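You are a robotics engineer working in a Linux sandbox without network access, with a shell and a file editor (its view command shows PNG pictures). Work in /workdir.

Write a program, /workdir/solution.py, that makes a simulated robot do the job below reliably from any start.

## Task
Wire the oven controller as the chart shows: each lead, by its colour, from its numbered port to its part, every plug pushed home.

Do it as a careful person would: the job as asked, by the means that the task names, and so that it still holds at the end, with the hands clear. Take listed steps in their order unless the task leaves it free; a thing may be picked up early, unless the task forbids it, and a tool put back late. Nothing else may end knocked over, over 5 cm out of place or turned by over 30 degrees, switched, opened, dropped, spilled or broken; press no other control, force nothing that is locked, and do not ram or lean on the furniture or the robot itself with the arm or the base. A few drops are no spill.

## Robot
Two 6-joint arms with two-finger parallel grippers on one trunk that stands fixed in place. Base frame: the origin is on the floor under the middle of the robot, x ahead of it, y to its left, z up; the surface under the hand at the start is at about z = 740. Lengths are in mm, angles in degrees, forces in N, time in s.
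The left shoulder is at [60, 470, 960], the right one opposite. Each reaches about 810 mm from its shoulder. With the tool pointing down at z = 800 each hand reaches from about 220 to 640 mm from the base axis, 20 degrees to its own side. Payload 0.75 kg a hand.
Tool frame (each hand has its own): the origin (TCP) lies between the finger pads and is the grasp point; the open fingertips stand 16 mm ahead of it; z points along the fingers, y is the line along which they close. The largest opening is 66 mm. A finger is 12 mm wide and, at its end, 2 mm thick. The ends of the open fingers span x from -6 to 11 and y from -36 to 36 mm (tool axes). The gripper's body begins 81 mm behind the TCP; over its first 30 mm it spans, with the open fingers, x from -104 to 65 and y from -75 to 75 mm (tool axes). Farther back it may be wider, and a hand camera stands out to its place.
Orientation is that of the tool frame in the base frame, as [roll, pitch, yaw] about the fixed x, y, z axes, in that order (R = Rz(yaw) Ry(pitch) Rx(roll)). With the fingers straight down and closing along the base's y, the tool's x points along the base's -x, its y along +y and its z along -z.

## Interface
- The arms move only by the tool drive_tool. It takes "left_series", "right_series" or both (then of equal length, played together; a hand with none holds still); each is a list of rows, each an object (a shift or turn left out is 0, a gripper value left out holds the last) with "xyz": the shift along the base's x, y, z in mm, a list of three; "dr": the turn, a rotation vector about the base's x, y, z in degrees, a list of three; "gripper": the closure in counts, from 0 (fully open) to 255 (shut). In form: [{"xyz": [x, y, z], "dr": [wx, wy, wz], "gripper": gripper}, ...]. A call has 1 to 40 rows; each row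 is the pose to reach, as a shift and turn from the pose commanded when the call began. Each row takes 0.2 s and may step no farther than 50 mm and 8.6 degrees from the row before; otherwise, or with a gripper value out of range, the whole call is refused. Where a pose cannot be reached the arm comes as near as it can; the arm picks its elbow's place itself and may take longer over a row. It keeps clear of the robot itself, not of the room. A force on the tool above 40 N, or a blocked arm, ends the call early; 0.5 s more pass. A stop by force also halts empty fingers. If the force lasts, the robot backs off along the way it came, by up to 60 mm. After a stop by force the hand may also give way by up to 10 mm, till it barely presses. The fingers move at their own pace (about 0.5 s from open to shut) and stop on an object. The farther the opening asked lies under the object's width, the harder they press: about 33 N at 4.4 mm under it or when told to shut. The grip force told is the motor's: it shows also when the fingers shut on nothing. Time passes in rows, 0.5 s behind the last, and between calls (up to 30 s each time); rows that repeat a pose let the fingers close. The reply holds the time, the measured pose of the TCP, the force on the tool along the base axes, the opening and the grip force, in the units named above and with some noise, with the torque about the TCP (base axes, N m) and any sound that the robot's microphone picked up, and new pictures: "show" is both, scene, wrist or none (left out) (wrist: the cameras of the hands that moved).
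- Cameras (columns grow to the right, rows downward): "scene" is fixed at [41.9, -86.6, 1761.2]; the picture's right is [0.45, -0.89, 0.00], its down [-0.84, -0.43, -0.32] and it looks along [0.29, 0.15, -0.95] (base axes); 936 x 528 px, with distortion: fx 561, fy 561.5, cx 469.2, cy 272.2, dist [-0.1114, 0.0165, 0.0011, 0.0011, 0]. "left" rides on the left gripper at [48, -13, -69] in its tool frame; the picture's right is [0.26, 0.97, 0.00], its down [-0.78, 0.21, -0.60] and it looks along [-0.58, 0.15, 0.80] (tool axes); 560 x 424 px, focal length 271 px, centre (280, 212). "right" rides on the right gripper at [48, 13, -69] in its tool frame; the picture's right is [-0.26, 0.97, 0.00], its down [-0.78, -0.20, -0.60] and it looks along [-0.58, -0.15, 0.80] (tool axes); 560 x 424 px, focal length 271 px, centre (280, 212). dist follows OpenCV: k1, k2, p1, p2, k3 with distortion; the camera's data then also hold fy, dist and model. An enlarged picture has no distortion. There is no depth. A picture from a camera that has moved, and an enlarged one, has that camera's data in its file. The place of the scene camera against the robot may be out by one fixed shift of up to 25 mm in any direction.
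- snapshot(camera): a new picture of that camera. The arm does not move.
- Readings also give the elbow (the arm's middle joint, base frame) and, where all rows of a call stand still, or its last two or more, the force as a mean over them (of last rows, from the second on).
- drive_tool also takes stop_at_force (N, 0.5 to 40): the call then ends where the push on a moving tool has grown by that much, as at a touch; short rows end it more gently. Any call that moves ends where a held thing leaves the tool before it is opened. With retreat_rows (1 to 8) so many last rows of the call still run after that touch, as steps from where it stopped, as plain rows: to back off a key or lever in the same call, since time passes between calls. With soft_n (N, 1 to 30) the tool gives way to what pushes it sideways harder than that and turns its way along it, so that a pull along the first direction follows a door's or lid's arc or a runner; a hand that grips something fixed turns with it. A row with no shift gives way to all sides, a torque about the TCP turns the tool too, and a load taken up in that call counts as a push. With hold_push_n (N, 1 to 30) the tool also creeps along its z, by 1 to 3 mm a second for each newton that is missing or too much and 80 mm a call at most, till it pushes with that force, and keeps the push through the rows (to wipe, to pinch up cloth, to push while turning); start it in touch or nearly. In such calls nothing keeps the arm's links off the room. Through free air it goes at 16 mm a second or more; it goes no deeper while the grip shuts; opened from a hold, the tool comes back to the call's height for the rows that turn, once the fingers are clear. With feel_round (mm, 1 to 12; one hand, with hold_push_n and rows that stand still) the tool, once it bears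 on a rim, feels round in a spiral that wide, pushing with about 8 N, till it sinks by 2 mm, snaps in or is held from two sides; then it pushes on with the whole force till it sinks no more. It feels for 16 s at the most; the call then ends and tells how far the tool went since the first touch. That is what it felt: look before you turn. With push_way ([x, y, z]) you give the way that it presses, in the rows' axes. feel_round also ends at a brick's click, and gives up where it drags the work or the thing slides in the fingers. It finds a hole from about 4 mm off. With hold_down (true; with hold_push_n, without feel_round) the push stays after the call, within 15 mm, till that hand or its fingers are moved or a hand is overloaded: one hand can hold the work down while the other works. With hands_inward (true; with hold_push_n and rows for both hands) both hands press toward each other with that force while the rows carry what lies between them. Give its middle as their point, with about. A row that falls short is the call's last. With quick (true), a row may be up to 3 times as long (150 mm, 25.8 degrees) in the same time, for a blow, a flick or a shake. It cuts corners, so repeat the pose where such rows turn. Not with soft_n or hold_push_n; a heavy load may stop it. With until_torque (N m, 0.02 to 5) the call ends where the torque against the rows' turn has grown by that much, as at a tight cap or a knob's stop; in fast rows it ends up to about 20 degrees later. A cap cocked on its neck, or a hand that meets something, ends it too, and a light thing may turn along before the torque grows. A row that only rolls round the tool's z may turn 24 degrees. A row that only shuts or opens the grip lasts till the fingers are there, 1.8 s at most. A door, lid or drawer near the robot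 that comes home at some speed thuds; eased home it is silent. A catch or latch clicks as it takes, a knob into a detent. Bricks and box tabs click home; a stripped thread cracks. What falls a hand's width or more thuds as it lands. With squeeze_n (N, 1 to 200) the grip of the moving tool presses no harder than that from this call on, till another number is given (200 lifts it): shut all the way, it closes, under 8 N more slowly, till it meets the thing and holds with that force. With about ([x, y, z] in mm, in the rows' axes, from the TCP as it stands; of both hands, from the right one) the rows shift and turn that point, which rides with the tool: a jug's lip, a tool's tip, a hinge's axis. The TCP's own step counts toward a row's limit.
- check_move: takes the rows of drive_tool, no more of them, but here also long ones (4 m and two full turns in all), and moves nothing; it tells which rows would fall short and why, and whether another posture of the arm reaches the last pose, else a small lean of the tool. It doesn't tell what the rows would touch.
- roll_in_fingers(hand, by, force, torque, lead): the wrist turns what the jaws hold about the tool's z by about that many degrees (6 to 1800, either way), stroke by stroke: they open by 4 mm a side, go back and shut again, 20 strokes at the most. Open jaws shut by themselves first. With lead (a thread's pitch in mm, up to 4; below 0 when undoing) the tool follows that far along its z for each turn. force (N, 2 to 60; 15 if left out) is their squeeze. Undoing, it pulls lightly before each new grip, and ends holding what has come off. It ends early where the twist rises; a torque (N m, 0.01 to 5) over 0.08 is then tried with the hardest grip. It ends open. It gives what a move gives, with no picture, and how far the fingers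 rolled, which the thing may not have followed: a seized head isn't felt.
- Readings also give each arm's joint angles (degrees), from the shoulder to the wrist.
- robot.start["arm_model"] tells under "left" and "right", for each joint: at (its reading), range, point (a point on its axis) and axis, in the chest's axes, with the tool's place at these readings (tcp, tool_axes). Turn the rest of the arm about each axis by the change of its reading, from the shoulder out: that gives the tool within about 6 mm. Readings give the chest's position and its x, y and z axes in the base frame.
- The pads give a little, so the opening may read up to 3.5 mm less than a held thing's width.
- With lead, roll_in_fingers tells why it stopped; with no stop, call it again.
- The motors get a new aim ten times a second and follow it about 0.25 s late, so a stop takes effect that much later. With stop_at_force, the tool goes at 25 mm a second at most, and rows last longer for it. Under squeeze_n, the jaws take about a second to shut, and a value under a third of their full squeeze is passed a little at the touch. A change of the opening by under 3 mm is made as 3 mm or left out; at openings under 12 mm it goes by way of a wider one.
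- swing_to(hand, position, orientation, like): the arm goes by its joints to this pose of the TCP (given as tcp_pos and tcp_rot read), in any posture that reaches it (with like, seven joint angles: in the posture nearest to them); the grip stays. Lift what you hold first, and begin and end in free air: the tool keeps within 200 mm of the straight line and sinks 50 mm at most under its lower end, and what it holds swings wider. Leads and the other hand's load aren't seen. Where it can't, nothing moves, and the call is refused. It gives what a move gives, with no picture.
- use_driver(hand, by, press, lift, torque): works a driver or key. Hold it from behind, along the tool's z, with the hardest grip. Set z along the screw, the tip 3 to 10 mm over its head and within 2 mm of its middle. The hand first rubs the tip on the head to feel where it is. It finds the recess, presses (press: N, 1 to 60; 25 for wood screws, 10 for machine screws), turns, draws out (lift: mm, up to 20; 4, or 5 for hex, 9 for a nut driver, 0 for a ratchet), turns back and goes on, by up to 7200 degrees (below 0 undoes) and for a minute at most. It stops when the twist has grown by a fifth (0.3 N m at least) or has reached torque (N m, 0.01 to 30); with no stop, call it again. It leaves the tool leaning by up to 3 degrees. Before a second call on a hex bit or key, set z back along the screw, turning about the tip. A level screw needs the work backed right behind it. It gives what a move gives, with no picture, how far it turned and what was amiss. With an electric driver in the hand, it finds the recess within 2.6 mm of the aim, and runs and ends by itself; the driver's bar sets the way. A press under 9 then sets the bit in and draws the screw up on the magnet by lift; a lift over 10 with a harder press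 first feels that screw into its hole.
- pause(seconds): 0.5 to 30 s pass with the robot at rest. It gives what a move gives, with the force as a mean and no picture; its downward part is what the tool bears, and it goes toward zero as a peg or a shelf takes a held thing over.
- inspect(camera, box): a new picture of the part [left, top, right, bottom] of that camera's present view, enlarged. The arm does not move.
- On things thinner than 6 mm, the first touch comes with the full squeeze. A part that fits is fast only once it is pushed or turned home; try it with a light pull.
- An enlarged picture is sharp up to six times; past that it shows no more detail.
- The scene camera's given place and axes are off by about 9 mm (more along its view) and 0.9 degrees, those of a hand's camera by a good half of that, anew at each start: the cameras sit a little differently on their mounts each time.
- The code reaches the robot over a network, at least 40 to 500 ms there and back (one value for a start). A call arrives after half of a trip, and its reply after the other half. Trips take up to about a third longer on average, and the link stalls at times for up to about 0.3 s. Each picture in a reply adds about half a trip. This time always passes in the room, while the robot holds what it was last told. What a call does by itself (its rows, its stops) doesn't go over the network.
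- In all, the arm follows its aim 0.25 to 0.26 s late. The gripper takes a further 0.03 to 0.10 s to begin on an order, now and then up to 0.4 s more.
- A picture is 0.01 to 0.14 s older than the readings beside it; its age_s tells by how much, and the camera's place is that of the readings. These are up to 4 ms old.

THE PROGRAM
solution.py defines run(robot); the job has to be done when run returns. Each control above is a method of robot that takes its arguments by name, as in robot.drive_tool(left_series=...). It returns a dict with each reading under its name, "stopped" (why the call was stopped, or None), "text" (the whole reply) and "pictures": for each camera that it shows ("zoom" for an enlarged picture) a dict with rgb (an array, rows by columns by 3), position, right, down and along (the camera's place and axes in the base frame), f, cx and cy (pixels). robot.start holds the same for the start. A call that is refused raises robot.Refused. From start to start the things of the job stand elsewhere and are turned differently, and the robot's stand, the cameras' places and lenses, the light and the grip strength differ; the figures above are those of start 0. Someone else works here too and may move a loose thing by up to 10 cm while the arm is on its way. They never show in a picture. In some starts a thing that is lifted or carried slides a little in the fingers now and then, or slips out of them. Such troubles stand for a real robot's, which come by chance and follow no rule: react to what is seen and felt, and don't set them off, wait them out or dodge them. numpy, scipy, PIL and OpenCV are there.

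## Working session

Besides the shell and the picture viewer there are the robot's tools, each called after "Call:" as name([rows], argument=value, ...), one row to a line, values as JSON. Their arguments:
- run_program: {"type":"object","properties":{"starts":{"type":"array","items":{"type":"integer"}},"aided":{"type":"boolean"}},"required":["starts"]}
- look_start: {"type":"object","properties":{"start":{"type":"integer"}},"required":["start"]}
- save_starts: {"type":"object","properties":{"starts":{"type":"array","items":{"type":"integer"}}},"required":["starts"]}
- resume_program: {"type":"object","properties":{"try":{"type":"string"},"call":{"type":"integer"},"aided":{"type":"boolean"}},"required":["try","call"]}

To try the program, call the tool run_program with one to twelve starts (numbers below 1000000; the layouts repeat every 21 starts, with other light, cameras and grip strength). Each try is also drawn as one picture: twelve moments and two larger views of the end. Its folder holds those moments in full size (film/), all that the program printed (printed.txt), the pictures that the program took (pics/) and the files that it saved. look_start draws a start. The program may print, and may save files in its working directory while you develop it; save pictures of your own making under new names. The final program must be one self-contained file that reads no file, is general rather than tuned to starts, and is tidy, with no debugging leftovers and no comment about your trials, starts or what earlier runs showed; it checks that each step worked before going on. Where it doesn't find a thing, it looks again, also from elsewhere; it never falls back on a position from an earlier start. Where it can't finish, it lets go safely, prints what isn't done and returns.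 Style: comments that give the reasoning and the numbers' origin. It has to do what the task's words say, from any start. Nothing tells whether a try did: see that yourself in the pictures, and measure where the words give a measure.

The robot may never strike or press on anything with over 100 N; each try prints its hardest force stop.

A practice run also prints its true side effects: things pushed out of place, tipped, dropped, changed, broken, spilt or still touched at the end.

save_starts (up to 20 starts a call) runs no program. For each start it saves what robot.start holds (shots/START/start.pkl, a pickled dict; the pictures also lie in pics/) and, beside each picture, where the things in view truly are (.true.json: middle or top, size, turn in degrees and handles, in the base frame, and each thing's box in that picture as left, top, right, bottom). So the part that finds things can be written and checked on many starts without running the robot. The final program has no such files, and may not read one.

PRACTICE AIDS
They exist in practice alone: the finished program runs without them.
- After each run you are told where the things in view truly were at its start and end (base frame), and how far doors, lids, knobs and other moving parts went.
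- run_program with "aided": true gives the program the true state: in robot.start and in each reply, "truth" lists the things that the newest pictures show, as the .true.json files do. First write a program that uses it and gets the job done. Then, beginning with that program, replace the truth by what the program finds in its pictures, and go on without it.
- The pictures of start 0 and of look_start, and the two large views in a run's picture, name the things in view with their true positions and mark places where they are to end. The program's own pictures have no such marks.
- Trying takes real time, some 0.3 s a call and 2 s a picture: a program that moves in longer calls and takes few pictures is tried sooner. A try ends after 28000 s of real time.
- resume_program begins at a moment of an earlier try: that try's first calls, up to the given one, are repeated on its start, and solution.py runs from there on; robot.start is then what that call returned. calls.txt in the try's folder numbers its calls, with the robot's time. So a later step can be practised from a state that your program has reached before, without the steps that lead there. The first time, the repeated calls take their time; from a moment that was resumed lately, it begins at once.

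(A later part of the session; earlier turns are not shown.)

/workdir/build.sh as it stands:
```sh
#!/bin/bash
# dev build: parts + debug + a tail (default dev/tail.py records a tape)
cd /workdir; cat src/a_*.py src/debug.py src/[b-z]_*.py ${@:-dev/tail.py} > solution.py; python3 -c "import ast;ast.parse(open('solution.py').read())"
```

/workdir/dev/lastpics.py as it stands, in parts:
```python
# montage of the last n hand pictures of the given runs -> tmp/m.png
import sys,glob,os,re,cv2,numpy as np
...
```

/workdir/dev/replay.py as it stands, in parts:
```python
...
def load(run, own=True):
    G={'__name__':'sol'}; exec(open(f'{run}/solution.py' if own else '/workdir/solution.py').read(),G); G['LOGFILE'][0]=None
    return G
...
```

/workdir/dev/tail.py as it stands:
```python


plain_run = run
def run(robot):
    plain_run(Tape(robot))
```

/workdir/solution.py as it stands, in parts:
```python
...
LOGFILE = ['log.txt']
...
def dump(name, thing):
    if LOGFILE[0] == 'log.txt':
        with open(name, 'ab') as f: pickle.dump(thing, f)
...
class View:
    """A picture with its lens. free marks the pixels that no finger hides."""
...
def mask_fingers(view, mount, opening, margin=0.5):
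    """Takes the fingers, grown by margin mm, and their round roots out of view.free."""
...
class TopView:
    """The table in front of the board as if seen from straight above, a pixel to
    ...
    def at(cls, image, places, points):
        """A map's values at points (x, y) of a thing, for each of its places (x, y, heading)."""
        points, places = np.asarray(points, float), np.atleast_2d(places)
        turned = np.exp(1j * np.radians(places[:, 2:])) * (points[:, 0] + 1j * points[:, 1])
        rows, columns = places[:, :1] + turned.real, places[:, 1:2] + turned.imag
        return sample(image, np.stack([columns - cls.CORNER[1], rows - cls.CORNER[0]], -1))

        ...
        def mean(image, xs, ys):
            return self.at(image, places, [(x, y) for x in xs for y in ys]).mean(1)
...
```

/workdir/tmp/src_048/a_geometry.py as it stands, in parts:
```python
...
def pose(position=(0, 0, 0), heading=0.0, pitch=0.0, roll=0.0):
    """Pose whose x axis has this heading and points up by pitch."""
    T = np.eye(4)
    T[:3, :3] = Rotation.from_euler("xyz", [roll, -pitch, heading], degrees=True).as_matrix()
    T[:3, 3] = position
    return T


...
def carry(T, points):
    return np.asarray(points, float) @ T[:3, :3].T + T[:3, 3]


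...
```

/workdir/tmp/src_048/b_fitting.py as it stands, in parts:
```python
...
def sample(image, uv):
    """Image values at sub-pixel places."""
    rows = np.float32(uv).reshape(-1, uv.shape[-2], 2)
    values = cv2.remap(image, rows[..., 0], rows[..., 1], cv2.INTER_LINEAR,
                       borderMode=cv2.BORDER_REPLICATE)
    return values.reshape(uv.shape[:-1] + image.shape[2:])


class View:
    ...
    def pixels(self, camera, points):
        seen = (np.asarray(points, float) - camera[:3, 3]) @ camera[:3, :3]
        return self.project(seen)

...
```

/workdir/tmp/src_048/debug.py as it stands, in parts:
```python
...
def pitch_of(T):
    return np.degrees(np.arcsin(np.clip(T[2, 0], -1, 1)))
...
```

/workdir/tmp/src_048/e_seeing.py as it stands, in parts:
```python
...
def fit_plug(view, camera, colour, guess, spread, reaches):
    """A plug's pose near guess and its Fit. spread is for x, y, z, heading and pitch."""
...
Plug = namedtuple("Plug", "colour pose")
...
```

```bash
cd /workdir && ./build.sh && cat > dev/cover.py <<'E'
# how much other leads cover each picked barrel, in the overview picture
import sys,pickle,numpy as np,cv2; sys.path.insert(0,'.')
import solution as S
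from solution import *
S.LOGFILE[0]='/dev/null'
def picks():
    f=open('tmp/picks.pkl','rb')
    while True:
        try: yield pickle.load(f)
        except EOFError: return
def view_of(pic,rec):
    v=View(dict(pic,rgb=cv2.imdecode(pic['rgb'],1))); mask_fingers(v,rec['mount'],rec['opening']); return v,rec['tool']@rec['mount']
if __name__=='__main__':
    rows=[]
    for p in picks():
        v,c=view_of(*p['views'][0]); top=TopView(v,c)
        out={}
        for col,sh in top.colours.items():
            if col==p['colour']: continue
            out[col]=[TopView.at(sh,p['flat'],[(x,y) for x in xs for y in ys]).mean() for xs,ys in ((np.arange(-12,13,2),np.arange(-5,6,2)),(np.arange(-12,13,2),np.arange(-12,13,2)),(np.arange(16,44,2),np.arange(-3,4,2)))]
        col=max(out,key=lambda k:out[k][0])
        rows.append((out[col][0],p['run'],p['n'],p['colour'],col,np.round(out[col],2),p['hoist'],p['near'],p['low'],p['hover']))
    pickle.dump(rows,open('tmp/cover.pkl','wb'))
    print(len(rows))
    for r in sorted(rows,key=lambda r:-r[0])[:45]: print(round(r[0],3),*r[1:])
E
time python3 dev/cover.py
```

```text
463
0.143 050_start665523 [83, 85] yellow blue [0.14 0.19 0.  ] True True 124.75 [-0.84 -0.05  0.95  0.1  -1.54]
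0.131 050_start665523 [615, 617] yellow green [0.13 0.12 0.  ] False True 83.71 [-0.56  0.39 -2.03  0.52  1.02]
0.058 048_start180 [214, 216] yellow blue [0.06 0.1  0.07] True True 141.36 [-0.68  0.01  0.51  0.16 -1.46]
0.001 047_start152 [833, 835] yellow white [0.   0.   0.16] False True 27.73 [ 0.42  0.6  -0.91  3.97 -1.61]
0.0 040_start159 [207, 209] yellow blue [0.   0.05 0.17] True True 138.24 [ 0.12 -0.12 -1.28  0.12 -0.35]
0.0 040_start159 [18, 20] green red [0. 0. 0.] True False 7.1 [-0.51 -0.43 -0.54 -0.51 -0.96]
0.0 040_start159 [83, 85] red green [0. 0. 0.] True False 4.16 [ 0.12  0.51 -1.33  0.38 -1.68]
0.0 040_start159 [145, 147] white red [0. 0. 0.] True False 1.74 [-0.24 -0.02  0.99  0.46 -0.81]
0.0 040_start159 [302, 304] blue red [0. 0. 0.] True True 20.63 [ 1.09 -0.61 -0.43  3.62 -3.28]
0.0 040_start159 [368, 370] green red [0.   0.   0.02] False True 46.09 [ 0.47  0.06 -1.38  0.01 -1.69]
0.0 040_start159 [782, 784] white red [0. 0. 0.] False True 1.94 [-0.32 -1.4   0.41 -2.72  0.24]
0.0 040_start159 [978, 980] green red [0. 0. 0.] False True 16.81 [-4.91 -1.2  -4.98 -0.44  7.6 ]
0.0 040_start159 [1020, 1022] green red [0. 0. 0.] False True 56.85 [-0.05 -0.16 -1.37 -0.11 -3.51]
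0.0 040_start159 [1182, 1184] red green [0. 0. 0.] False True 2.35 [ 1.33  1.1  -1.71 -0.49 -0.24]
0.0 040_start159 [1245, 1247] red green [0. 0. 0.] False True 1.76 [-0.02 -0.33 -0.08 -0.1  -2.57]
0.0 040_start160 [20, 22] green red [0.   0.   0.02] True False 1.76 [ 0.05 -0.74 -0.84 -0.65 -1.  ]
0.0 040_start160 [97, 99] yellow red [0. 0. 0.] True False 4.17 [-0.18 -0.11 -0.46 -0.35 -0.88]
0.0 040_start160 [157, 159] white red [0. 0. 0.] True False 10.6 [-0.51 -0.1   1.11 -0.02 -1.7 ]
0.0 040_start160 [219, 221] blue red [0. 0. 0.] True False 1.9 [-0.14  0.45 -0.29  0.64 -0.34]
0.0 040_start160 [385, 387] white red [0. 0. 0.] False True 9.42 [ 0.84  0.07  1.33  0.4  -5.77]
0.0 040_start160 [499, 501] red green [0. 0. 0.] True False 2.41 [ 0.96  0.59 -1.62  0.39 -2.21]
0.0 040_start160 [687, 689] yellow red [0. 0. 0.] False True 2.18 [-0.61 -0.77  0.14 -0.29 -1.65]
0.0 040_start160 [847, 849] green red [0. 0. 0.] False True 5.34 [ 0.89  0.01 -2.4   0.11 -1.58]
0.0 040_start160 [922, 924] green red [0. 0. 0.] False True 0.84 [ 2.12  0.26 -3.07 -0.26 -1.58]
0.0 040_start161 [20, 22] green red [0.   0.   0.01] True True 31.81 [-0.96  0.02 -0.13 -0.54 -1.  ]
0.0 040_start161 [91, 93] red green [0. 0. 0.] True False 2.09 [ 0.15  0.49 -0.27  0.55 -1.96]
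0.0 040_start161 [156, 158] white red [0. 0. 0.] True False 1.85 [-0.35 -0.01  1.27  0.7  -0.45]
0.0 040_start161 [220, 222] yellow red [0. 0. 0.] True True 9.62 [-0.25  0.32 -0.11  0.07 -0.63]
0.0 040_start161 [286, 288] blue red [0. 0. 0.] True False 3.46 [ 0.16 -0.35 -0.58 -0.78 -0.59]
0.0 040_start161 [618, 620] white red [0. 0. 0.] False True 1.59 [ 0.04  0.28  0.29  0.12 -0.74]
0.0 040_start161 [806, 808] green red [0. 0. 0.] False True 9.72 [ 1.17 -1.95 -1.97 -4.76 -2.59]
0.0 040_start162 [20, 22] green red [0. 0. 0.] True False 6.95 [ 0.47 -0.13 -1.92 -0.   -1.68]
0.0 040_start162 [97, 99] yellow red [0. 0. 0.] True False 3.5 [ 0.18 -0.38 -1.08 -0.31 -0.33]
0.0 040_start162 [158, 160] white red [0. 0. 0.] True False 1.86 [-0.43 -0.03  0.52  0.39 -2.09]
0.0 040_start162 [237, 239] blue red [0. 0. 0.] True False 19.93 [-0.65 -0.03 -0.38 -0.17  0.09]
0.0 040_start162 [505, 507] red green [0. 0. 0.] True False 7.25 [-0.42  0.2  -0.63  0.17 -0.7 ]
0.0 040_start162 [693, 695] yellow red [0. 0. 0.] False True 2.46 [ 0.25 -0.16 -0.77 -0.22 -0.46]
0.0 040_start162 [749, 751] yellow red [0. 0. 0.] False True 3.54 [-0.25  0.57 -0.29  0.73 -1.68]
0.0 040_start162 [915, 917] green red [0. 0. 0.] False True 11.94 [-3.6  -0.25 -4.42  0.54  2.52]
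0.0 040_start162 [958, 960] green red [0.   0.   0.01] False True 4.52 [-0.79  0.31 -1.24 -0.4  -0.11]
0.0 040_start163 [22, 24] green red [0.   0.   0.01] True False 1.96 [ 0.94 -0.22 -2.21  0.28 -1.73]
0.0 040_start163 [80, 82] red green [0. 0. 0.] True False 9.63 [ 0.57  0.12 -1.01  0.1  -1.61]
0.0 040_start163 [141, 143] white red [0. 0. 0.] True False 1.78 [-0.4  -0.61  0.58 -2.5  -0.99]
0.0 040_start163 [203, 205] yellow red [0. 0. 0.] True True 31.64 [ 0.31  0.19 -0.37  0.37  1.21]
0.0 040_start163 [270, 272] blue red [0. 0. 0.] True False 2.66 [ 0.19  0.13 -1.41 -0.11 -0.22]
real	0m46.632s
user	0m44.934s
sys	0m1.252s
```

```bash
cd /workdir && cat > dev/cover_view.py <<'E'
import sys; sys.path.insert(0,'dev'); from cover import *
want=[(a.split(':')[0],int(a.split(':')[1])) for a in sys.argv[1:]]
rows=[]
for p in picks():
    if not any(p['run'].endswith(r) and p['n'][1]==n for r,n in want): continue
    tiles=[]
    plug=pose((*p['flat'][:2],7),p['flat'][2])
    for pv in p['views']:
        v,c=view_of(*pv)
        g=np.stack(np.meshgrid(np.arange(70,-70,-.4),np.arange(60,-60,-.4),[0],indexing='ij'),-1)[:,:,0]
        uv=np.clip(v.pixels(c,carry(plug,g)),-9,9999)
        tiles.append(np.uint8(sample(v.rgb,uv)))
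    t=np.hstack(tiles)[...,::-1].copy(); cv2.putText(t,f"{p['run']} {p['n']}",(4,14),0,.5,(255,255,255),1); rows.append(t)
while len(rows)%2: rows.append(rows[0]*0)
cv2.imwrite('tmp/m.png',np.vstack([np.hstack(rows[i:i+2]) for i in range(0,len(rows),2)]))
E
python3 -c "
import pickle
for r in pickle.load(open('tmp/cover.pkl','rb')):
    if r[8]>60 or r[5].max()>0.04: print(round(r[0],3),*r[1:])
"; python3 dev/cover_view.py 665523:85 665523:617 180:216 159:209
```

```text
0.0 040_start159 [207, 209] yellow blue [0.   0.05 0.17] True True 138.24 [ 0.12 -0.12 -1.28  0.12 -0.35]
0.0 040_start163 [930, 932] red green [0. 0. 0.] False True 64.2 [-0.1  -0.24 -0.35 -4.57 -1.97]
0.0 040_start164 [843, 845] white red [0. 0. 0.] False True 99.42 [-0.41  0.04  1.62  0.29 -0.62]
0.0 040_start164 [1073, 1075] green red [0. 0. 0.] False True 98.98 [ 1.07  1.73  2.91  0.66 -2.82]
0.0 040_start166 [220, 222] yellow red [0.   0.   0.05] True False 4.62 [-0.37  0.02 -0.44 -0.22 -0.59]
0.0 040_start169 [391, 393] white red [0.   0.12 0.  ] False True 114.56 [-0.39 -0.24  0.75  0.57 -0.99]
0.0 041_start172 [20, 22] green red [0. 0. 0.] True True 62.04 [-0.15  0.1  -0.46  0.11 -0.88]
0.0 041_start172 [101, 103] yellow red [0.   0.   0.05] True False 5.1 [-0.19 -0.17 -0.65 -0.1  -0.97]
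0.0 041_start173 [134, 136] yellow red [0.   0.   0.07] False True 7.68 [ 0.21 -0.45 -0.6  -0.33 -0.54]
0.0 041_start175 [92, 94] yellow red [0.   0.   0.06] True False 10.06 [-0.19 -0.14 -0.66 -0.26 -0.67]
0.0 041_start176 [20, 22] green red [0.   0.   0.09] True True 42.66 [-0.57  0.18 -0.06 -0.11 -0.94]
0.0 041_start176 [229, 231] yellow red [0.   0.   0.15] False True 14.74 [ 0.15 -0.3  -0.53 -0.1  -0.54]
0.0 041_start178 [713, 715] yellow red [0. 0. 0.] False True 61.13 [ 0.41  0.86 -0.7   0.81 -0.15]
0.0 041_start178 [773, 775] yellow red [0.   0.03 0.46] False True 9.24 [ 0.31  1.84  0.77 -5.14 -6.  ]
0.0 041_start179 [1360, 1362] red green [0.   0.   0.24] False True 35.27 [-0.61  0.89  1.29 -0.78 -8.24]
0.001 047_start152 [833, 835] yellow white [0.   0.   0.16] False True 27.73 [ 0.42  0.6  -0.91  3.97 -1.61]
0.0 047_start154 [96, 98] yellow red [0.   0.   0.07] True True 8.24 [ 0.05 -0.39 -1.14 -0.64 -0.5 ]
0.0 047_start175 [16, 18] green red [0.   0.   0.05] True False 13.92 [-0.32  0.1  -0.64  0.22 -0.73]
0.0 047_start176 [20, 22] green red [0.   0.   0.08] True True 40.41 [-0.42  0.05 -0.68  0.05 -0.7 ]
0.0 047_start179 [872, 874] green red [0.   0.   0.05] False True 16.35 [ 0.74 -0.31 -1.58  0.17 -1.45]
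0.058 048_start180 [214, 216] yellow blue [0.06 0.1  0.07] True True 141.36 [-0.68  0.01  0.51  0.16 -1.46]
0.0 048_start183 [841, 843] yellow red [0. 0. 0.] False True 136.85 [ 0.57  0.06 -1.35 -0.4   0.03]
0.0 048_start184 [916, 918] red green [0. 0. 0.] False True 73.83 [-0.13  0.72 -0.09  0.24 -2.5 ]
0.0 048_start186 [773, 775] yellow red [0. 0. 0.] False True 65.24 [ 0.7   0.44 -0.11  2.27 -0.4 ]
0.0 048_start189 [761, 763] green red [0. 0. 0.] False True 60.57 [-0.04  0.3  -2.18 -0.63 -0.01]
0.0 048_start190 [405, 407] white red [0.   0.07 0.01] False True 105.8 [-0.83  0.63  4.34 -0.25  0.91]
0.0 050_start468340 [949, 951] red green [0. 0. 0.] False True 64.23 [-0.03  0.74  0.19  0.26 -3.32]
0.0 050_start63165 [789, 791] yellow red [0. 0. 0.] False True 172.39 [ 1.24 -0.1  -1.66  0.02  0.11]
0.143 050_start665523 [83, 85] yellow blue [0.14 0.19 0.  ] True True 124.75 [-0.84 -0.05  0.95  0.1  -1.54]
0.0 050_start665523 [196, 198] green red [0.   0.   0.03] False True 101.3 [ 0.11 -0.06 -0.52 -0.13  1.59]
0.0 050_start665523 [236, 238] green red [0.   0.   0.03] False True 158.14 [ 0.5   0.22 -1.76  0.29 -1.38]
0.0 050_start665523 [332, 334] green red [0. 0. 0.] False True 191.79 [ 1.29  0.46 -0.05  0.98  1.98]
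0.0 050_start665523 [430, 432] green red [0.   0.   0.02] False True 258.24 [-2.14  0.79  5.56 -0.12 -5.39]
0.0 050_start665523 [441, 443] green red [0.   0.   0.02] False True 196.43 [-2.19  0.95  3.78  0.55 -3.42]
0.0 050_start665523 [516, 518] green red [0. 0. 0.] True True 130.52 [ 3.78 -1.69 -4.59 -4.34 -2.08]
0.0 050_start665523 [584, 586] yellow red [0.   0.   0.04] False True 134.02 [ 0.17  0.18 -0.24 -0.28 -1.4 ]
0.131 050_start665523 [615, 617] yellow green [0.13 0.12 0.  ] False True 83.71 [-0.56  0.39 -2.03  0.52  1.02]
0.0 050_start796577 [1185, 1187] green red [0. 0. 0.] False True 74.35 [-0.92  4.84 13.6   4.97  5.04]
0.0 050_start796577 [1199, 1201] green red [0. 0. 0.] False True 155.07 [-0.27  2.48 10.55  0.95 11.42]
0.0 050_start796577 [1212, 1214] green red [0. 0. 0.] False True 95.76 [ 0.1   2.41 10.14  1.51  9.46]
0.0 050_start799457 [20, 22] green red [0.   0.   0.08] True True 31.55 [-0.57 -0.08 -0.68  0.09 -0.59]
0.0 050_start967004 [844, 846] white red [0. 0. 0.] False True 98.63 [-0.16  0.24  1.12 -0.35 -1.63]
0.0 050_start967004 [1028, 1030] green red [0. 0. 0.] False True 106.42 [1.66 1.54 2.65 0.48 5.29]
```

View /workdir/tmp/m.png

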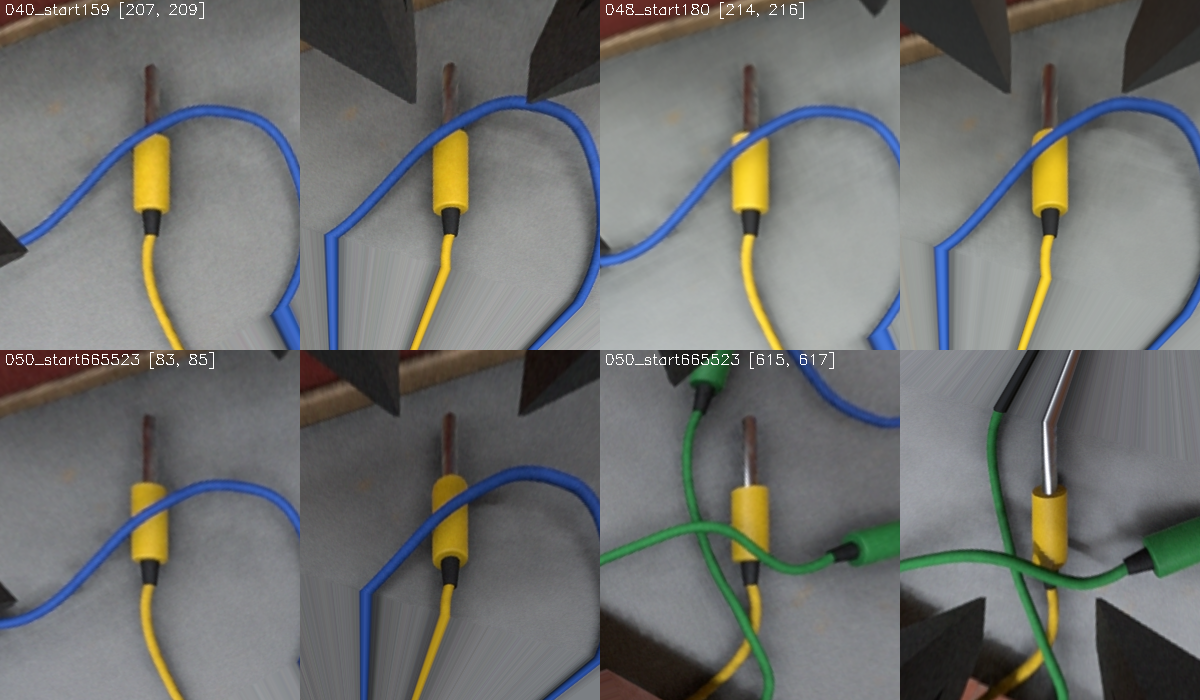

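```bash
cd /workdir && cat > dev/cover2.py <<'E'
import sys; sys.path.insert(0,'dev'); from cover import *
rows=[]
for p in picks():
    v,c=view_of(*p['views'][0]); top=TopView(v,c)
    out={}
    for col,sh in top.colours.items():
        if col==p['colour']: continue
        out[col]=min(TopView.at(sh,p['flat'],[(x,s*y) for x in np.arange(-20,31,2) for y in (8,10)]).mean() for s in (1,-1))
    col=max(out,key=out.get)
    rows.append((out[col],p['run'],p['n'],p['colour'],col,p['hoist'],p['near'],p['low']))
for r in sorted(rows,key=lambda r:-r[0])[:25]: print(round(r[0],3),*r[1:])
E
python3 dev/cover2.py; grep -E "plugs|order|MOVE" runs/050_start665523/log.txt | head -40 | cut -c1-330
```

```text
0.121 048_start180 [214, 216] yellow blue True True 141.36
0.12 040_start159 [207, 209] yellow blue True True 138.24
0.114 050_start796577 [1199, 1201] green yellow False True 155.07
0.109 050_start665523 [83, 85] yellow blue True True 124.75
0.108 050_start796577 [1212, 1214] green yellow False True 95.76
0.101 050_start665523 [615, 617] yellow green False True 83.71
0.09 050_start796577 [1171, 1173] green yellow False True 47.5
0.09 040_start164 [1073, 1075] green yellow False True 98.98
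0.085 050_start796577 [1165, 1167] green yellow False False 0
0.083 050_start665523 [516, 518] green yellow True True 130.52
0.082 048_start185 [459, 461] red blue False True 41.25
0.081 041_start175 [338, 340] blue white False True 39.74
0.068 050_start665523 [332, 334] green yellow False True 191.79
0.065 048_start190 [447, 449] white red False True 40.81
0.06 048_start190 [405, 407] white red False True 105.8
0.05 050_start796577 [1185, 1187] green yellow False True 74.35
0.041 050_start796577 [1151, 1153] green yellow False True 15.85
0.018 050_start967004 [1028, 1030] green yellow False True 106.42
0.013 050_start665523 [441, 443] green blue False True 196.43
0.009 050_start796577 [734, 736] yellow white False True 32.88
0.003 047_start152 [759, 761] yellow white False True 33.0
0.0 040_start159 [18, 20] green red True False 7.1
0.0 040_start159 [83, 85] red green True False 4.16
0.0 040_start159 [145, 147] white red True False 1.74
0.0 040_start159 [302, 304] blue red True True 20.63
[4 4s] plugs w[-82. 120.  -5.] w[-87.  69.  -5.]
[6 6s] plugs r[-124.  350.    7.] r[-118.  298.    6.] w[-82. 120.  -5.] w[-87.  69.  -5.]
[8 8s] plugs y[ -62. -260.    4.] y[ -55. -206.    1.] b[ -91. -123.   28.] r[-124.  350.    7.] r[-118.  298.    6.] w[-82. 120.  -5.] w[-87.  69.  -5.]
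[10 10s] plugs g[ -93. -362.  -31.] g[ -65. -318.  -31.] y[ -62. -260.    4.] y[ -55. -206.    1.] b[ -91. -123.   28.] r[-124.  350.    7.] r[-118.  298.    6.] w[-82. 120.  -5.] w[-87.  69.  -5.]
[15 18s] plugs b[-110.  -70.   23.] w[-82. 120.  -5.] b[ -91. -124.   25.] w[-87.  69.  -5.] g[ -93. -362.  -31.] g[ -65. -318.  -31.] y[ -62. -260.    4.] y[ -55. -206.    1.] r[-124.  350.    7.] r[-118.  298.    6.]
[15 18s] order ('blue', 'white', 'red', 'yellow', 'green') {'white': Bay(side=1, edge=np.float64(130.0)), 'yellow': Bay(side=-1, edge=np.float64(445.0)), 'green': Bay(side=-1, edge=np.float64(549.0))} []
[15 18s] MOVE green [ -93.05 -361.85  -31.47] right (0, 0) [-112. -612.    0.] 3.91 (-1, 549) HOIST -492.0
[18 24s] plugs b[-110.  -70.   23.] w[-82. 120.  -5.] b[ -91. -124.   25.] w[-87.  69.  -5.] g[ -93. -362.  -31.] g[ -65. -318.  -31.] y[ -62. -260.    4.] y[ -55. -206.    1.] r[-124.  350.    7.] r[-118.  298.    6.]
[18 24s] MOVE green [ -93.05 -361.85  -31.47] right (0, 0) [-112. -612.    0.] 3.91 (-1, 549) HOIST -492.0
[20 27s] plugs g[ -64. -318.  -32.] g[ -93. -362.  -32.] b[-110.  -70.   23.] w[-82. 120.  -5.] b[ -91. -124.   25.] w[-87.  69.  -5.] y[ -62. -260.    4.] y[ -55. -206.    1.] r[-124.  350.    7.] r[-118.  298.    6.]
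[20 27s] MOVE green [ -92.92 -361.77  -31.77] right (0, 0) [-112. -612.    0.] 2.91 (-1, 549) HOIST -492.0
[69 98s] plugs g[-113. -611.   -1.] b[-110.  -70.   23.] w[-82. 120.  -5.] b[ -91. -124.   25.] w[-87.  69.  -5.] y[ -62. -260.    4.] y[ -55. -206.    1.] r[-124.  350.    7.] r[-118.  298.    6.]
[71 102s] plugs b[ -81. -221.   89.] b[-114. -124.   94.] y[ -56. -204.    0.] y[ -63. -315.  -18.] g[-113. -611.   -1.] b[-110.  -70.   23.] w[-82. 120.  -5.] b[ -91. -124.   25.] w[-87.  69.  -5.] r[-124.  350.    7.] r[-118.  298.    6.]
[73 104s] plugs y[ -55. -205.   -1.] b[ -81. -223.   91.] b[-113. -125.   91.] y[ -63. -315.  -18.] g[-113. -611.   -1.] w[-82. 120.  -5.] w[-87.  69.  -5.] r[-124.  350.    7.] r[-118.  298.    6.]
[76 110s] plugs w[-82. 120.  -6.] w[-87.  69.  -6.] y[ -55. -205.   -1.] b[ -81. -223.   91.] b[-113. -125.   91.] y[ -63. -315.  -18.] g[-113. -611.   -1.] r[-124.  350.    7.] r[-118.  298.    6.]
[78 113s] plugs r[-118.  298.    6.] r[-124.  350.    6.] w[-82. 120.  -6.] w[-87.  69.  -6.] y[ -55. -205.   -1.] b[ -81. -223.   91.] b[-113. -125.   91.] y[ -63. -315.  -18.] g[-113. -611.   -1.]
[81 117s] plugs g[-132. -532.   -6.] g[-113. -611.   -2.] r[-118.  298.    6.] r[-124.  350.    6.] w[-82. 120.  -6.] w[-87.  69.  -6.] y[ -55. -205.   -1.] b[ -81. -223.   91.] b[-113. -125.   91.] y[ -63. -315.  -18.]
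[81 117s] order ('blue', 'white', 'red', 'yellow', 'green') {'white': Bay(side=1, edge=np.float64(130.0)), 'yellow': Bay(side=-1, edge=np.float64(445.0))} [('blue', 1), ('yellow', 1)]
[81 117s] MOVE yellow [ -62.7  -315.16  -18.03] right (25, 0) [-112. -564.    0.] 4.77 (-1, 445) HOIST -444.0
[83 120s] plugs y[ -62. -315.  -18.] g[-132. -532.   -6.] g[-113. -611.   -2.] r[-118.  298.    6.] r[-124.  350.    6.] w[-82. 120.  -6.] w[-87.  69.  -6.] y[ -55. -205.   -1.] b[ -81. -223.   91.] b[-113. -125.   91.]
[83 120s] MOVE yellow [ -62.5  -314.95  -17.86] right (25, 0) [-112. -564.    0.] 3.77 (-1, 445) HOIST -444.0
[136 195s] plugs g[-113. -611.    0.] y[-111. -566.   -1.] g[-132. -533.   -3.] r[-118.  298.    6.] r[-124.  350.    6.] w[-82. 120.  -6.] w[-87.  69.  -6.] b[ -81. -223.   91.] b[-113. -125.   91.]
[138 198s] plugs g[-113. -611.    0.] y[-111. -566.   -1.] g[-132. -533.   -3.] r[-118.  298.    6.] r[-124.  350.    6.] w[-82. 120.  -6.] w[-87.  69.  -6.] b[-113. -125.   91.]
[140 200s] plugs g[-113. -611.    0.] y[-111. -566.   -1.] g[-132. -533.   -3.] r[-118.  298.    6.] r[-124.  350.    6.] w[-82. 120.  -6.] w[-87.  69.  -6.]
[143 206s] plugs w[-82. 120.  -5.] w[-87.  69.  -6.] g[-113. -611.    0.] y[-111. -566.   -1.] g[-132. -533.   -3.] r[-118.  298.    6.] r[-124.  350.    6.]
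[145 209s] plugs r[-124.  350.    7.] r[-118.  298.    6.] w[-82. 120.  -5.] w[-87.  69.  -6.] g[-113. -611.    0.] y[-111. -566.   -1.] g[-132. -533.   -3.]
[148 215s] plugs w[-86.  69.  -5.] r[-124.  350.    7.] r[-118.  298.    6.] w[-82. 120.  -5.] g[-113. -611.    0.] y[-111. -566.   -1.] g[-132. -533.   -3.]
[150 217s] plugs w[-86.  70.  -5.] r[-124.  350.    7.] r[-118.  298.    6.] w[-82. 120.  -5.] g[-113. -611.    0.] y[-111. -566.   -1.] g[-132. -533.   -3.]
[152 218s] plugs w[-86.  70.  -5.] r[-124.  350.    7.] r[-118.  298.    6.] w[-82. 120.  -5.] g[-113. -611.    0.] y[-111. -566.   -1.] g[-132. -533.   -3.]
[154 220s] plugs w[-87.  69.  -4.] w[-82. 121.  -4.] r[-124.  350.    7.] r[-118.  298.    6.] g[-113. -611.    0.] y[-111. -566.   -1.] g[-132. -533.   -3.]
[156 222s] plugs w[-87.  69.  -4.] w[-82. 121.  -4.] r[-124.  350.    7.] r[-118.  298.    6.] g[-113. -611.    0.] y[-111. -566.   -1.] g[-132. -533.   -3.]
[158 224s] plugs w[-87.  69.  -4.] w[-82. 121.  -4.] r[-124.  350.    7.] r[-118.  298.    6.] g[-113. -611.    0.] y[-111. -566.   -1.] g[-132. -533.   -3.]
[160 226s] plugs w[-87.  69.  -4.] w[-82. 121.  -4.] r[-124.  350.    7.] r[-118.  298.    6.] g[-113. -611.    0.] y[-111. -566.   -1.] g[-132. -533.   -3.]
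[162 228s] plugs w[-87.  69.  -4.] w[-82. 121.  -4.] r[-124.  350.    7.] r[-118.  298.    6.] g[-113. -611.    0.] y[-111. -566.   -1.] g[-132. -533.   -3.]
[164 230s] plugs w[-87.  69.  -4.] w[-82. 121.  -4.] r[-124.  350.    7.] r[-118.  298.    6.] g[-113. -611.    0.] y[-111. -566.   -1.] g[-132. -533.   -3.]
[166 232s] plugs w[-87.  69.  -4.] w[-82. 121.  -4.] r[-124.  350.    7.] r[-118.  298.    6.] g[-113. -611.    0.] y[-111. -566.   -1.] g[-132. -533.   -3.]
[168 234s] plugs y[-121. -457.    5.] w[-87.  69.  -4.] w[-82. 121.  -4.] r[-124.  350.    7.] r[-118.  298.    6.] g[-113. -611.    0.] y[-111. -566.   -1.] g[-132. -533.   -3.]
[170 237s] plugs y[-121. -457.    5.] w[-87.  69.  -4.] w[-82. 121.  -4.] r[-124.  350.    7.] r[-118.  298.    6.] g[-113. -611.    0.] y[-111. -566.   -1.] g[-132. -533.   -3.]
[172 240s] plugs y[-121. -457.    5.] g[-131. -533.   -5.] b[-191. -500.  130.] w[-87.  69.  -4.] w[-82. 121.  -4.] r[-124.  350.    7.] r[-118.  298.    6.] g[-113. -611.    0.] y[-111. -566.   -1.]
[175 246s] plugs w[-82. 120.  -5.] w[-87.  69.  -6.] y[-121. -457.    5.] g[-131. -533.   -5.] b[-191. -500.  130.] r[-124.  350.    7.] r[-118.  298.    6.] g[-113. -611.    0.] y[-111. -566.   -1.]
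```

```bash
cd /workdir && cat > dev/raised.py <<'E'
import sys; sys.path.insert(0,'dev'); from cover import *
def find(view,camera,plug,again):
    fits = []
    for x, y, z, heading, pitch in np.random.default_rng(0).normal(size=(40, 5)) * [3, 3, 6, 6, 9]:
        start = plug.pose @ pose((x, y, abs(z)), heading, pitch) if fits else plug.pose
        fits.append(fit_plug(view, camera, plug.colour, start, (4, 4, 1.5, 5, 3), (10, 7, 5, 3, 2, 2)))
        if fits[-1][1].share > 0.8: break
    place, fit = max(fits, key=lambda pair: pair[1].found)
    out=[(place,fit)]
    for k in range(again):
        out.append(fit_plug(view, camera, plug.colour, out[-1][0], (4,4,4,5,8),(3,2,2)))
    return out,len(fits)
res=[]
for p in picks():
    plug=Plug(p['colour'],pose((*p['flat'][:2],7),p['flat'][2]))
    v,c=view_of(*p['views'][1])
    out,n=find(v,c,plug,2)
    row=[(round(pl[2,3]-7,1),round(pitch_of(pl),1),f.found,round(f.share,2)) for pl,f in out]
    res.append((p['run'],p['n'],p['hover'][[2,4]],n,row))
pickle.dump(res,open('tmp/raised.pkl','wb'))
z=np.array([[r[4][k][0] for k in range(3)] for r in res]); pt=np.array([[r[4][k][1] for k in range(3)] for r in res])
print(np.percentile(z,[1,5,25,50,75,90,95],axis=0)); print(np.percentile(pt,[1,5,25,50,75,90,95],axis=0))
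for r in sorted(res,key=lambda r:-r[4][-1][0])[:45]: print(*r[:4],*[tuple(map(float,x)) for x in r[4]])
E
time python3 dev/raised.py
```

```text
[[-4.94 -7.08 -7.5 ]
 [-3.09 -4.76 -4.3 ]
 [-1.5  -2.1  -2.1 ]
 [-0.7  -1.   -1.  ]
 [ 0.1  -0.1  -0.1 ]
 [ 1.1   1.1   1.  ]
 [ 1.9   1.8   1.8 ]]
[[-8.81 -7.74 -8.03]
 [-5.37 -4.49 -4.48]
 [-1.8  -1.65 -1.6 ]
 [-0.8  -0.7  -0.7 ]
 [-0.2  -0.    0.  ]
 [ 1.6   1.6   1.7 ]
 [ 4.17  5.05  5.07]]
050_start796577 [1165, 1167] [10.62  6.7 ] 40 (16.7, 18.1, 74.0, 0.75) (17.4, 17.6, 71.0, 0.72) (17.4, 17.6, 70.0, 0.71)
050_start796577 [1171, 1173] [13.2   9.54] 10 (15.9, 18.9, 88.0, 0.87) (16.5, 18.5, 87.0, 0.86) (16.5, 18.5, 86.0, 0.85)
050_start796577 [1185, 1187] [13.6   5.04] 10 (15.2, 17.9, 91.0, 0.9) (15.6, 17.7, 91.0, 0.9) (15.6, 17.7, 92.0, 0.91)
050_start796577 [1151, 1153] [9.07 2.29] 10 (12.4, 14.9, 92.0, 0.91) (12.4, 15.0, 91.0, 0.9) (12.4, 14.9, 90.0, 0.89)
050_start796577 [1212, 1214] [10.14  9.46] 9 (11.0, 7.9, 80.0, 0.81) (11.1, 8.1, 78.0, 0.79) (11.1, 8.2, 79.0, 0.8)
050_start796577 [1137, 1139] [10.78 13.03] 5 (10.2, 15.3, 93.0, 0.92) (11.0, 14.8, 93.0, 0.92) (11.0, 14.7, 93.0, 0.92)
050_start796577 [1199, 1201] [10.55 11.42] 10 (10.9, 10.5, 81.0, 0.8) (10.7, 10.7, 79.0, 0.78) (10.7, 10.8, 81.0, 0.8)
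047_start152 [1040, 1042] [10.08 13.04] 5 (9.7, 12.9, 90.0, 0.89) (10.1, 12.7, 90.0, 0.89) (10.1, 12.6, 90.0, 0.89)
050_start665523 [430, 432] [ 5.56 -5.39] 1 (5.6, -5.4, 88.0, 0.87) (7.0, -6.5, 87.0, 0.86) (7.1, -6.5, 87.0, 0.86)
048_start190 [405, 407] [4.34 0.91] 1 (4.1, 0.8, 90.0, 0.91) (4.5, 0.6, 90.0, 0.91) (4.5, 0.6, 90.0, 0.91)
050_start665523 [441, 443] [ 3.78 -3.42] 40 (4.1, -3.6, 76.0, 0.75) (4.3, -6.0, 71.0, 0.7) (4.4, -6.0, 72.0, 0.71)
041_start175 [338, 340] [4.05 3.04] 1 (3.8, 3.0, 84.0, 0.85) (4.1, 2.8, 86.0, 0.87) (4.2, 2.8, 87.0, 0.88)
040_start164 [1073, 1075] [ 2.91 -2.82] 2 (4.1, -5.0, 78.0, 0.8) (3.2, -3.7, 76.0, 0.78) (3.2, -3.8, 76.0, 0.78)
048_start185 [459, 461] [3.17 4.71] 1 (3.0, 4.7, 83.0, 0.84) (3.3, 4.6, 82.0, 0.83) (3.2, 4.6, 83.0, 0.84)
050_start967004 [1028, 1030] [2.65 5.29] 1 (2.6, 5.3, 88.0, 0.89) (3.0, 5.1, 88.0, 0.89) (2.9, 5.1, 88.0, 0.89)
050_start468340 [791, 793] [2.44 1.48] 1 (2.3, 1.4, 85.0, 0.87) (2.8, 1.1, 86.0, 0.88) (2.8, 1.1, 86.0, 0.88)
048_start191 [177, 179] [ 1.45 -1.5 ] 1 (1.9, -1.4, 82.0, 0.81) (2.5, -2.0, 80.0, 0.79) (2.5, -2.0, 80.0, 0.79)
048_start190 [447, 449] [ 2.07 -6.52] 1 (2.1, -6.5, 92.0, 0.95) (2.4, -6.7, 94.0, 0.97) (2.4, -6.7, 94.0, 0.97)
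041_start179 [246, 248] [ 1.36 -0.55] 1 (1.9, -0.4, 88.0, 0.87) (2.2, -0.7, 89.0, 0.88) (2.2, -0.6, 89.0, 0.88)
048_start185 [158, 160] [ 1.47 -1.93] 1 (1.8, -1.9, 87.0, 0.86) (2.1, -2.0, 87.0, 0.86) (2.1, -2.2, 87.0, 0.86)
047_start129 [87, 89] [0.91 2.9 ] 40 (1.3, 2.9, 78.0, 0.77) (1.9, 1.6, 75.0, 0.74) (1.9, 1.5, 75.0, 0.74)
040_start160 [157, 159] [ 1.11 -1.7 ] 1 (1.4, -1.7, 95.0, 0.94) (1.8, -1.9, 97.0, 0.96) (1.8, -2.0, 97.0, 0.96)
040_start164 [158, 160] [1.03 2.12] 40 (1.3, 2.2, 75.0, 0.74) (1.8, 0.9, 73.0, 0.72) (1.8, 0.9, 73.0, 0.72)
040_start164 [843, 845] [ 1.62 -0.62] 1 (1.7, -0.6, 85.0, 0.86) (1.8, -0.8, 85.0, 0.86) (1.8, -0.8, 85.0, 0.86)
040_start171 [85, 87] [ 1.84 -2.22] 40 (2.7, -2.1, 77.0, 0.76) (2.0, -1.7, 70.0, 0.69) (1.8, -1.6, 68.0, 0.67)
041_start179 [1494, 1496] [ 1.75 -8.54] 1 (1.6, -8.5, 84.0, 0.87) (1.8, -8.7, 84.0, 0.87) (1.8, -8.7, 84.0, 0.87)
047_start154 [159, 161] [ 1.05 -2.47] 1 (1.3, -2.4, 88.0, 0.87) (1.7, -2.8, 88.0, 0.87) (1.8, -2.9, 89.0, 0.88)
048_start187 [278, 280] [ 0.21 -0.37] 1 (1.6, -0.2, 93.0, 0.94) (1.8, -0.2, 94.0, 0.95) (1.8, -0.2, 94.0, 0.95)
050_start32620 [967, 969] [ 1.55 -6.5 ] 1 (1.4, -6.6, 93.0, 0.96) (1.8, -6.9, 93.0, 0.96) (1.8, -6.8, 92.0, 0.95)
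047_start175 [945, 947] [ 1.64 -6.57] 1 (1.5, -6.6, 96.0, 0.99) (1.7, -6.8, 96.0, 0.99) (1.7, -6.8, 96.0, 0.99)
050_start799457 [180, 182] [ 0.49 -0.99] 1 (1.4, -0.8, 96.0, 0.97) (1.7, -1.0, 96.0, 0.97) (1.7, -1.0, 96.0, 0.97)
048_start183 [500, 502] [ 1.23 -0.93] 1 (1.2, -0.9, 93.0, 0.94) (1.5, -1.1, 95.0, 0.96) (1.5, -1.1, 95.0, 0.96)
050_start281886 [92, 94] [ 0.66 -1.46] 1 (1.1, -1.4, 89.0, 0.88) (1.4, -1.6, 93.0, 0.92) (1.4, -1.6, 93.0, 0.92)
040_start161 [156, 158] [ 1.27 -0.45] 1 (1.2, -1.1, 83.0, 0.82) (1.3, -1.4, 84.0, 0.83) (1.3, -1.2, 82.0, 0.81)
040_start170 [168, 170] [ 1.16 -1.84] 1 (1.0, -1.9, 83.0, 0.82) (1.3, -2.1, 83.0, 0.82) (1.3, -2.1, 84.0, 0.83)
041_start172 [221, 223] [1.22 1.98] 13 (2.1, 0.8, 81.0, 0.8) (1.3, 1.6, 80.0, 0.79) (1.3, 1.7, 80.0, 0.79)
047_start179 [159, 161] [ 1.33 -1.12] 1 (1.1, -1.2, 84.0, 0.83) (1.3, -1.3, 84.0, 0.83) (1.3, -1.3, 83.0, 0.82)
048_start182 [150, 152] [ 0.91 -1.06] 1 (1.1, -1.0, 89.0, 0.88) (1.3, -1.2, 89.0, 0.88) (1.3, -1.2, 88.0, 0.87)
048_start188 [150, 152] [ 1.86 -1.72] 2 (2.4, -1.8, 81.0, 0.8) (1.4, 1.1, 80.0, 0.79) (1.3, 1.9, 79.0, 0.78)
050_start32620 [1001, 1003] [ 0.9  -0.96] 1 (1.0, -0.9, 92.0, 0.93) (1.3, -1.1, 93.0, 0.94) (1.3, -1.1, 93.0, 0.94)
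050_start384857 [161, 163] [ 0.78 -0.94] 1 (1.0, -0.9, 95.0, 0.94) (1.3, -1.1, 95.0, 0.94) (1.3, -1.1, 95.0, 0.94)
050_start967004 [156, 158] [ 1.16 -2.03] 1 (1.0, -2.1, 89.0, 0.88) (1.3, -2.3, 88.0, 0.87) (1.3, -2.3, 89.0, 0.88)
040_start161 [618, 620] [ 0.29 -0.74] 1 (1.0, -0.6, 81.0, 0.82) (1.2, -0.7, 82.0, 0.83) (1.2, -0.7, 82.0, 0.83)
050_start513722 [154, 156] [ 0.82 -1.41] 1 (1.0, -1.4, 88.0, 0.87) (1.2, -1.6, 88.0, 0.87) (1.2, -1.5, 88.0, 0.87)
041_start178 [264, 266] [1.   1.75] 1 (1.0, 1.8, 82.0, 0.81) (1.1, 1.8, 80.0, 0.79) (1.1, 1.7, 82.0, 0.81)
real	0m20.767s
user	0m20.878s
sys	0m0.080s
```

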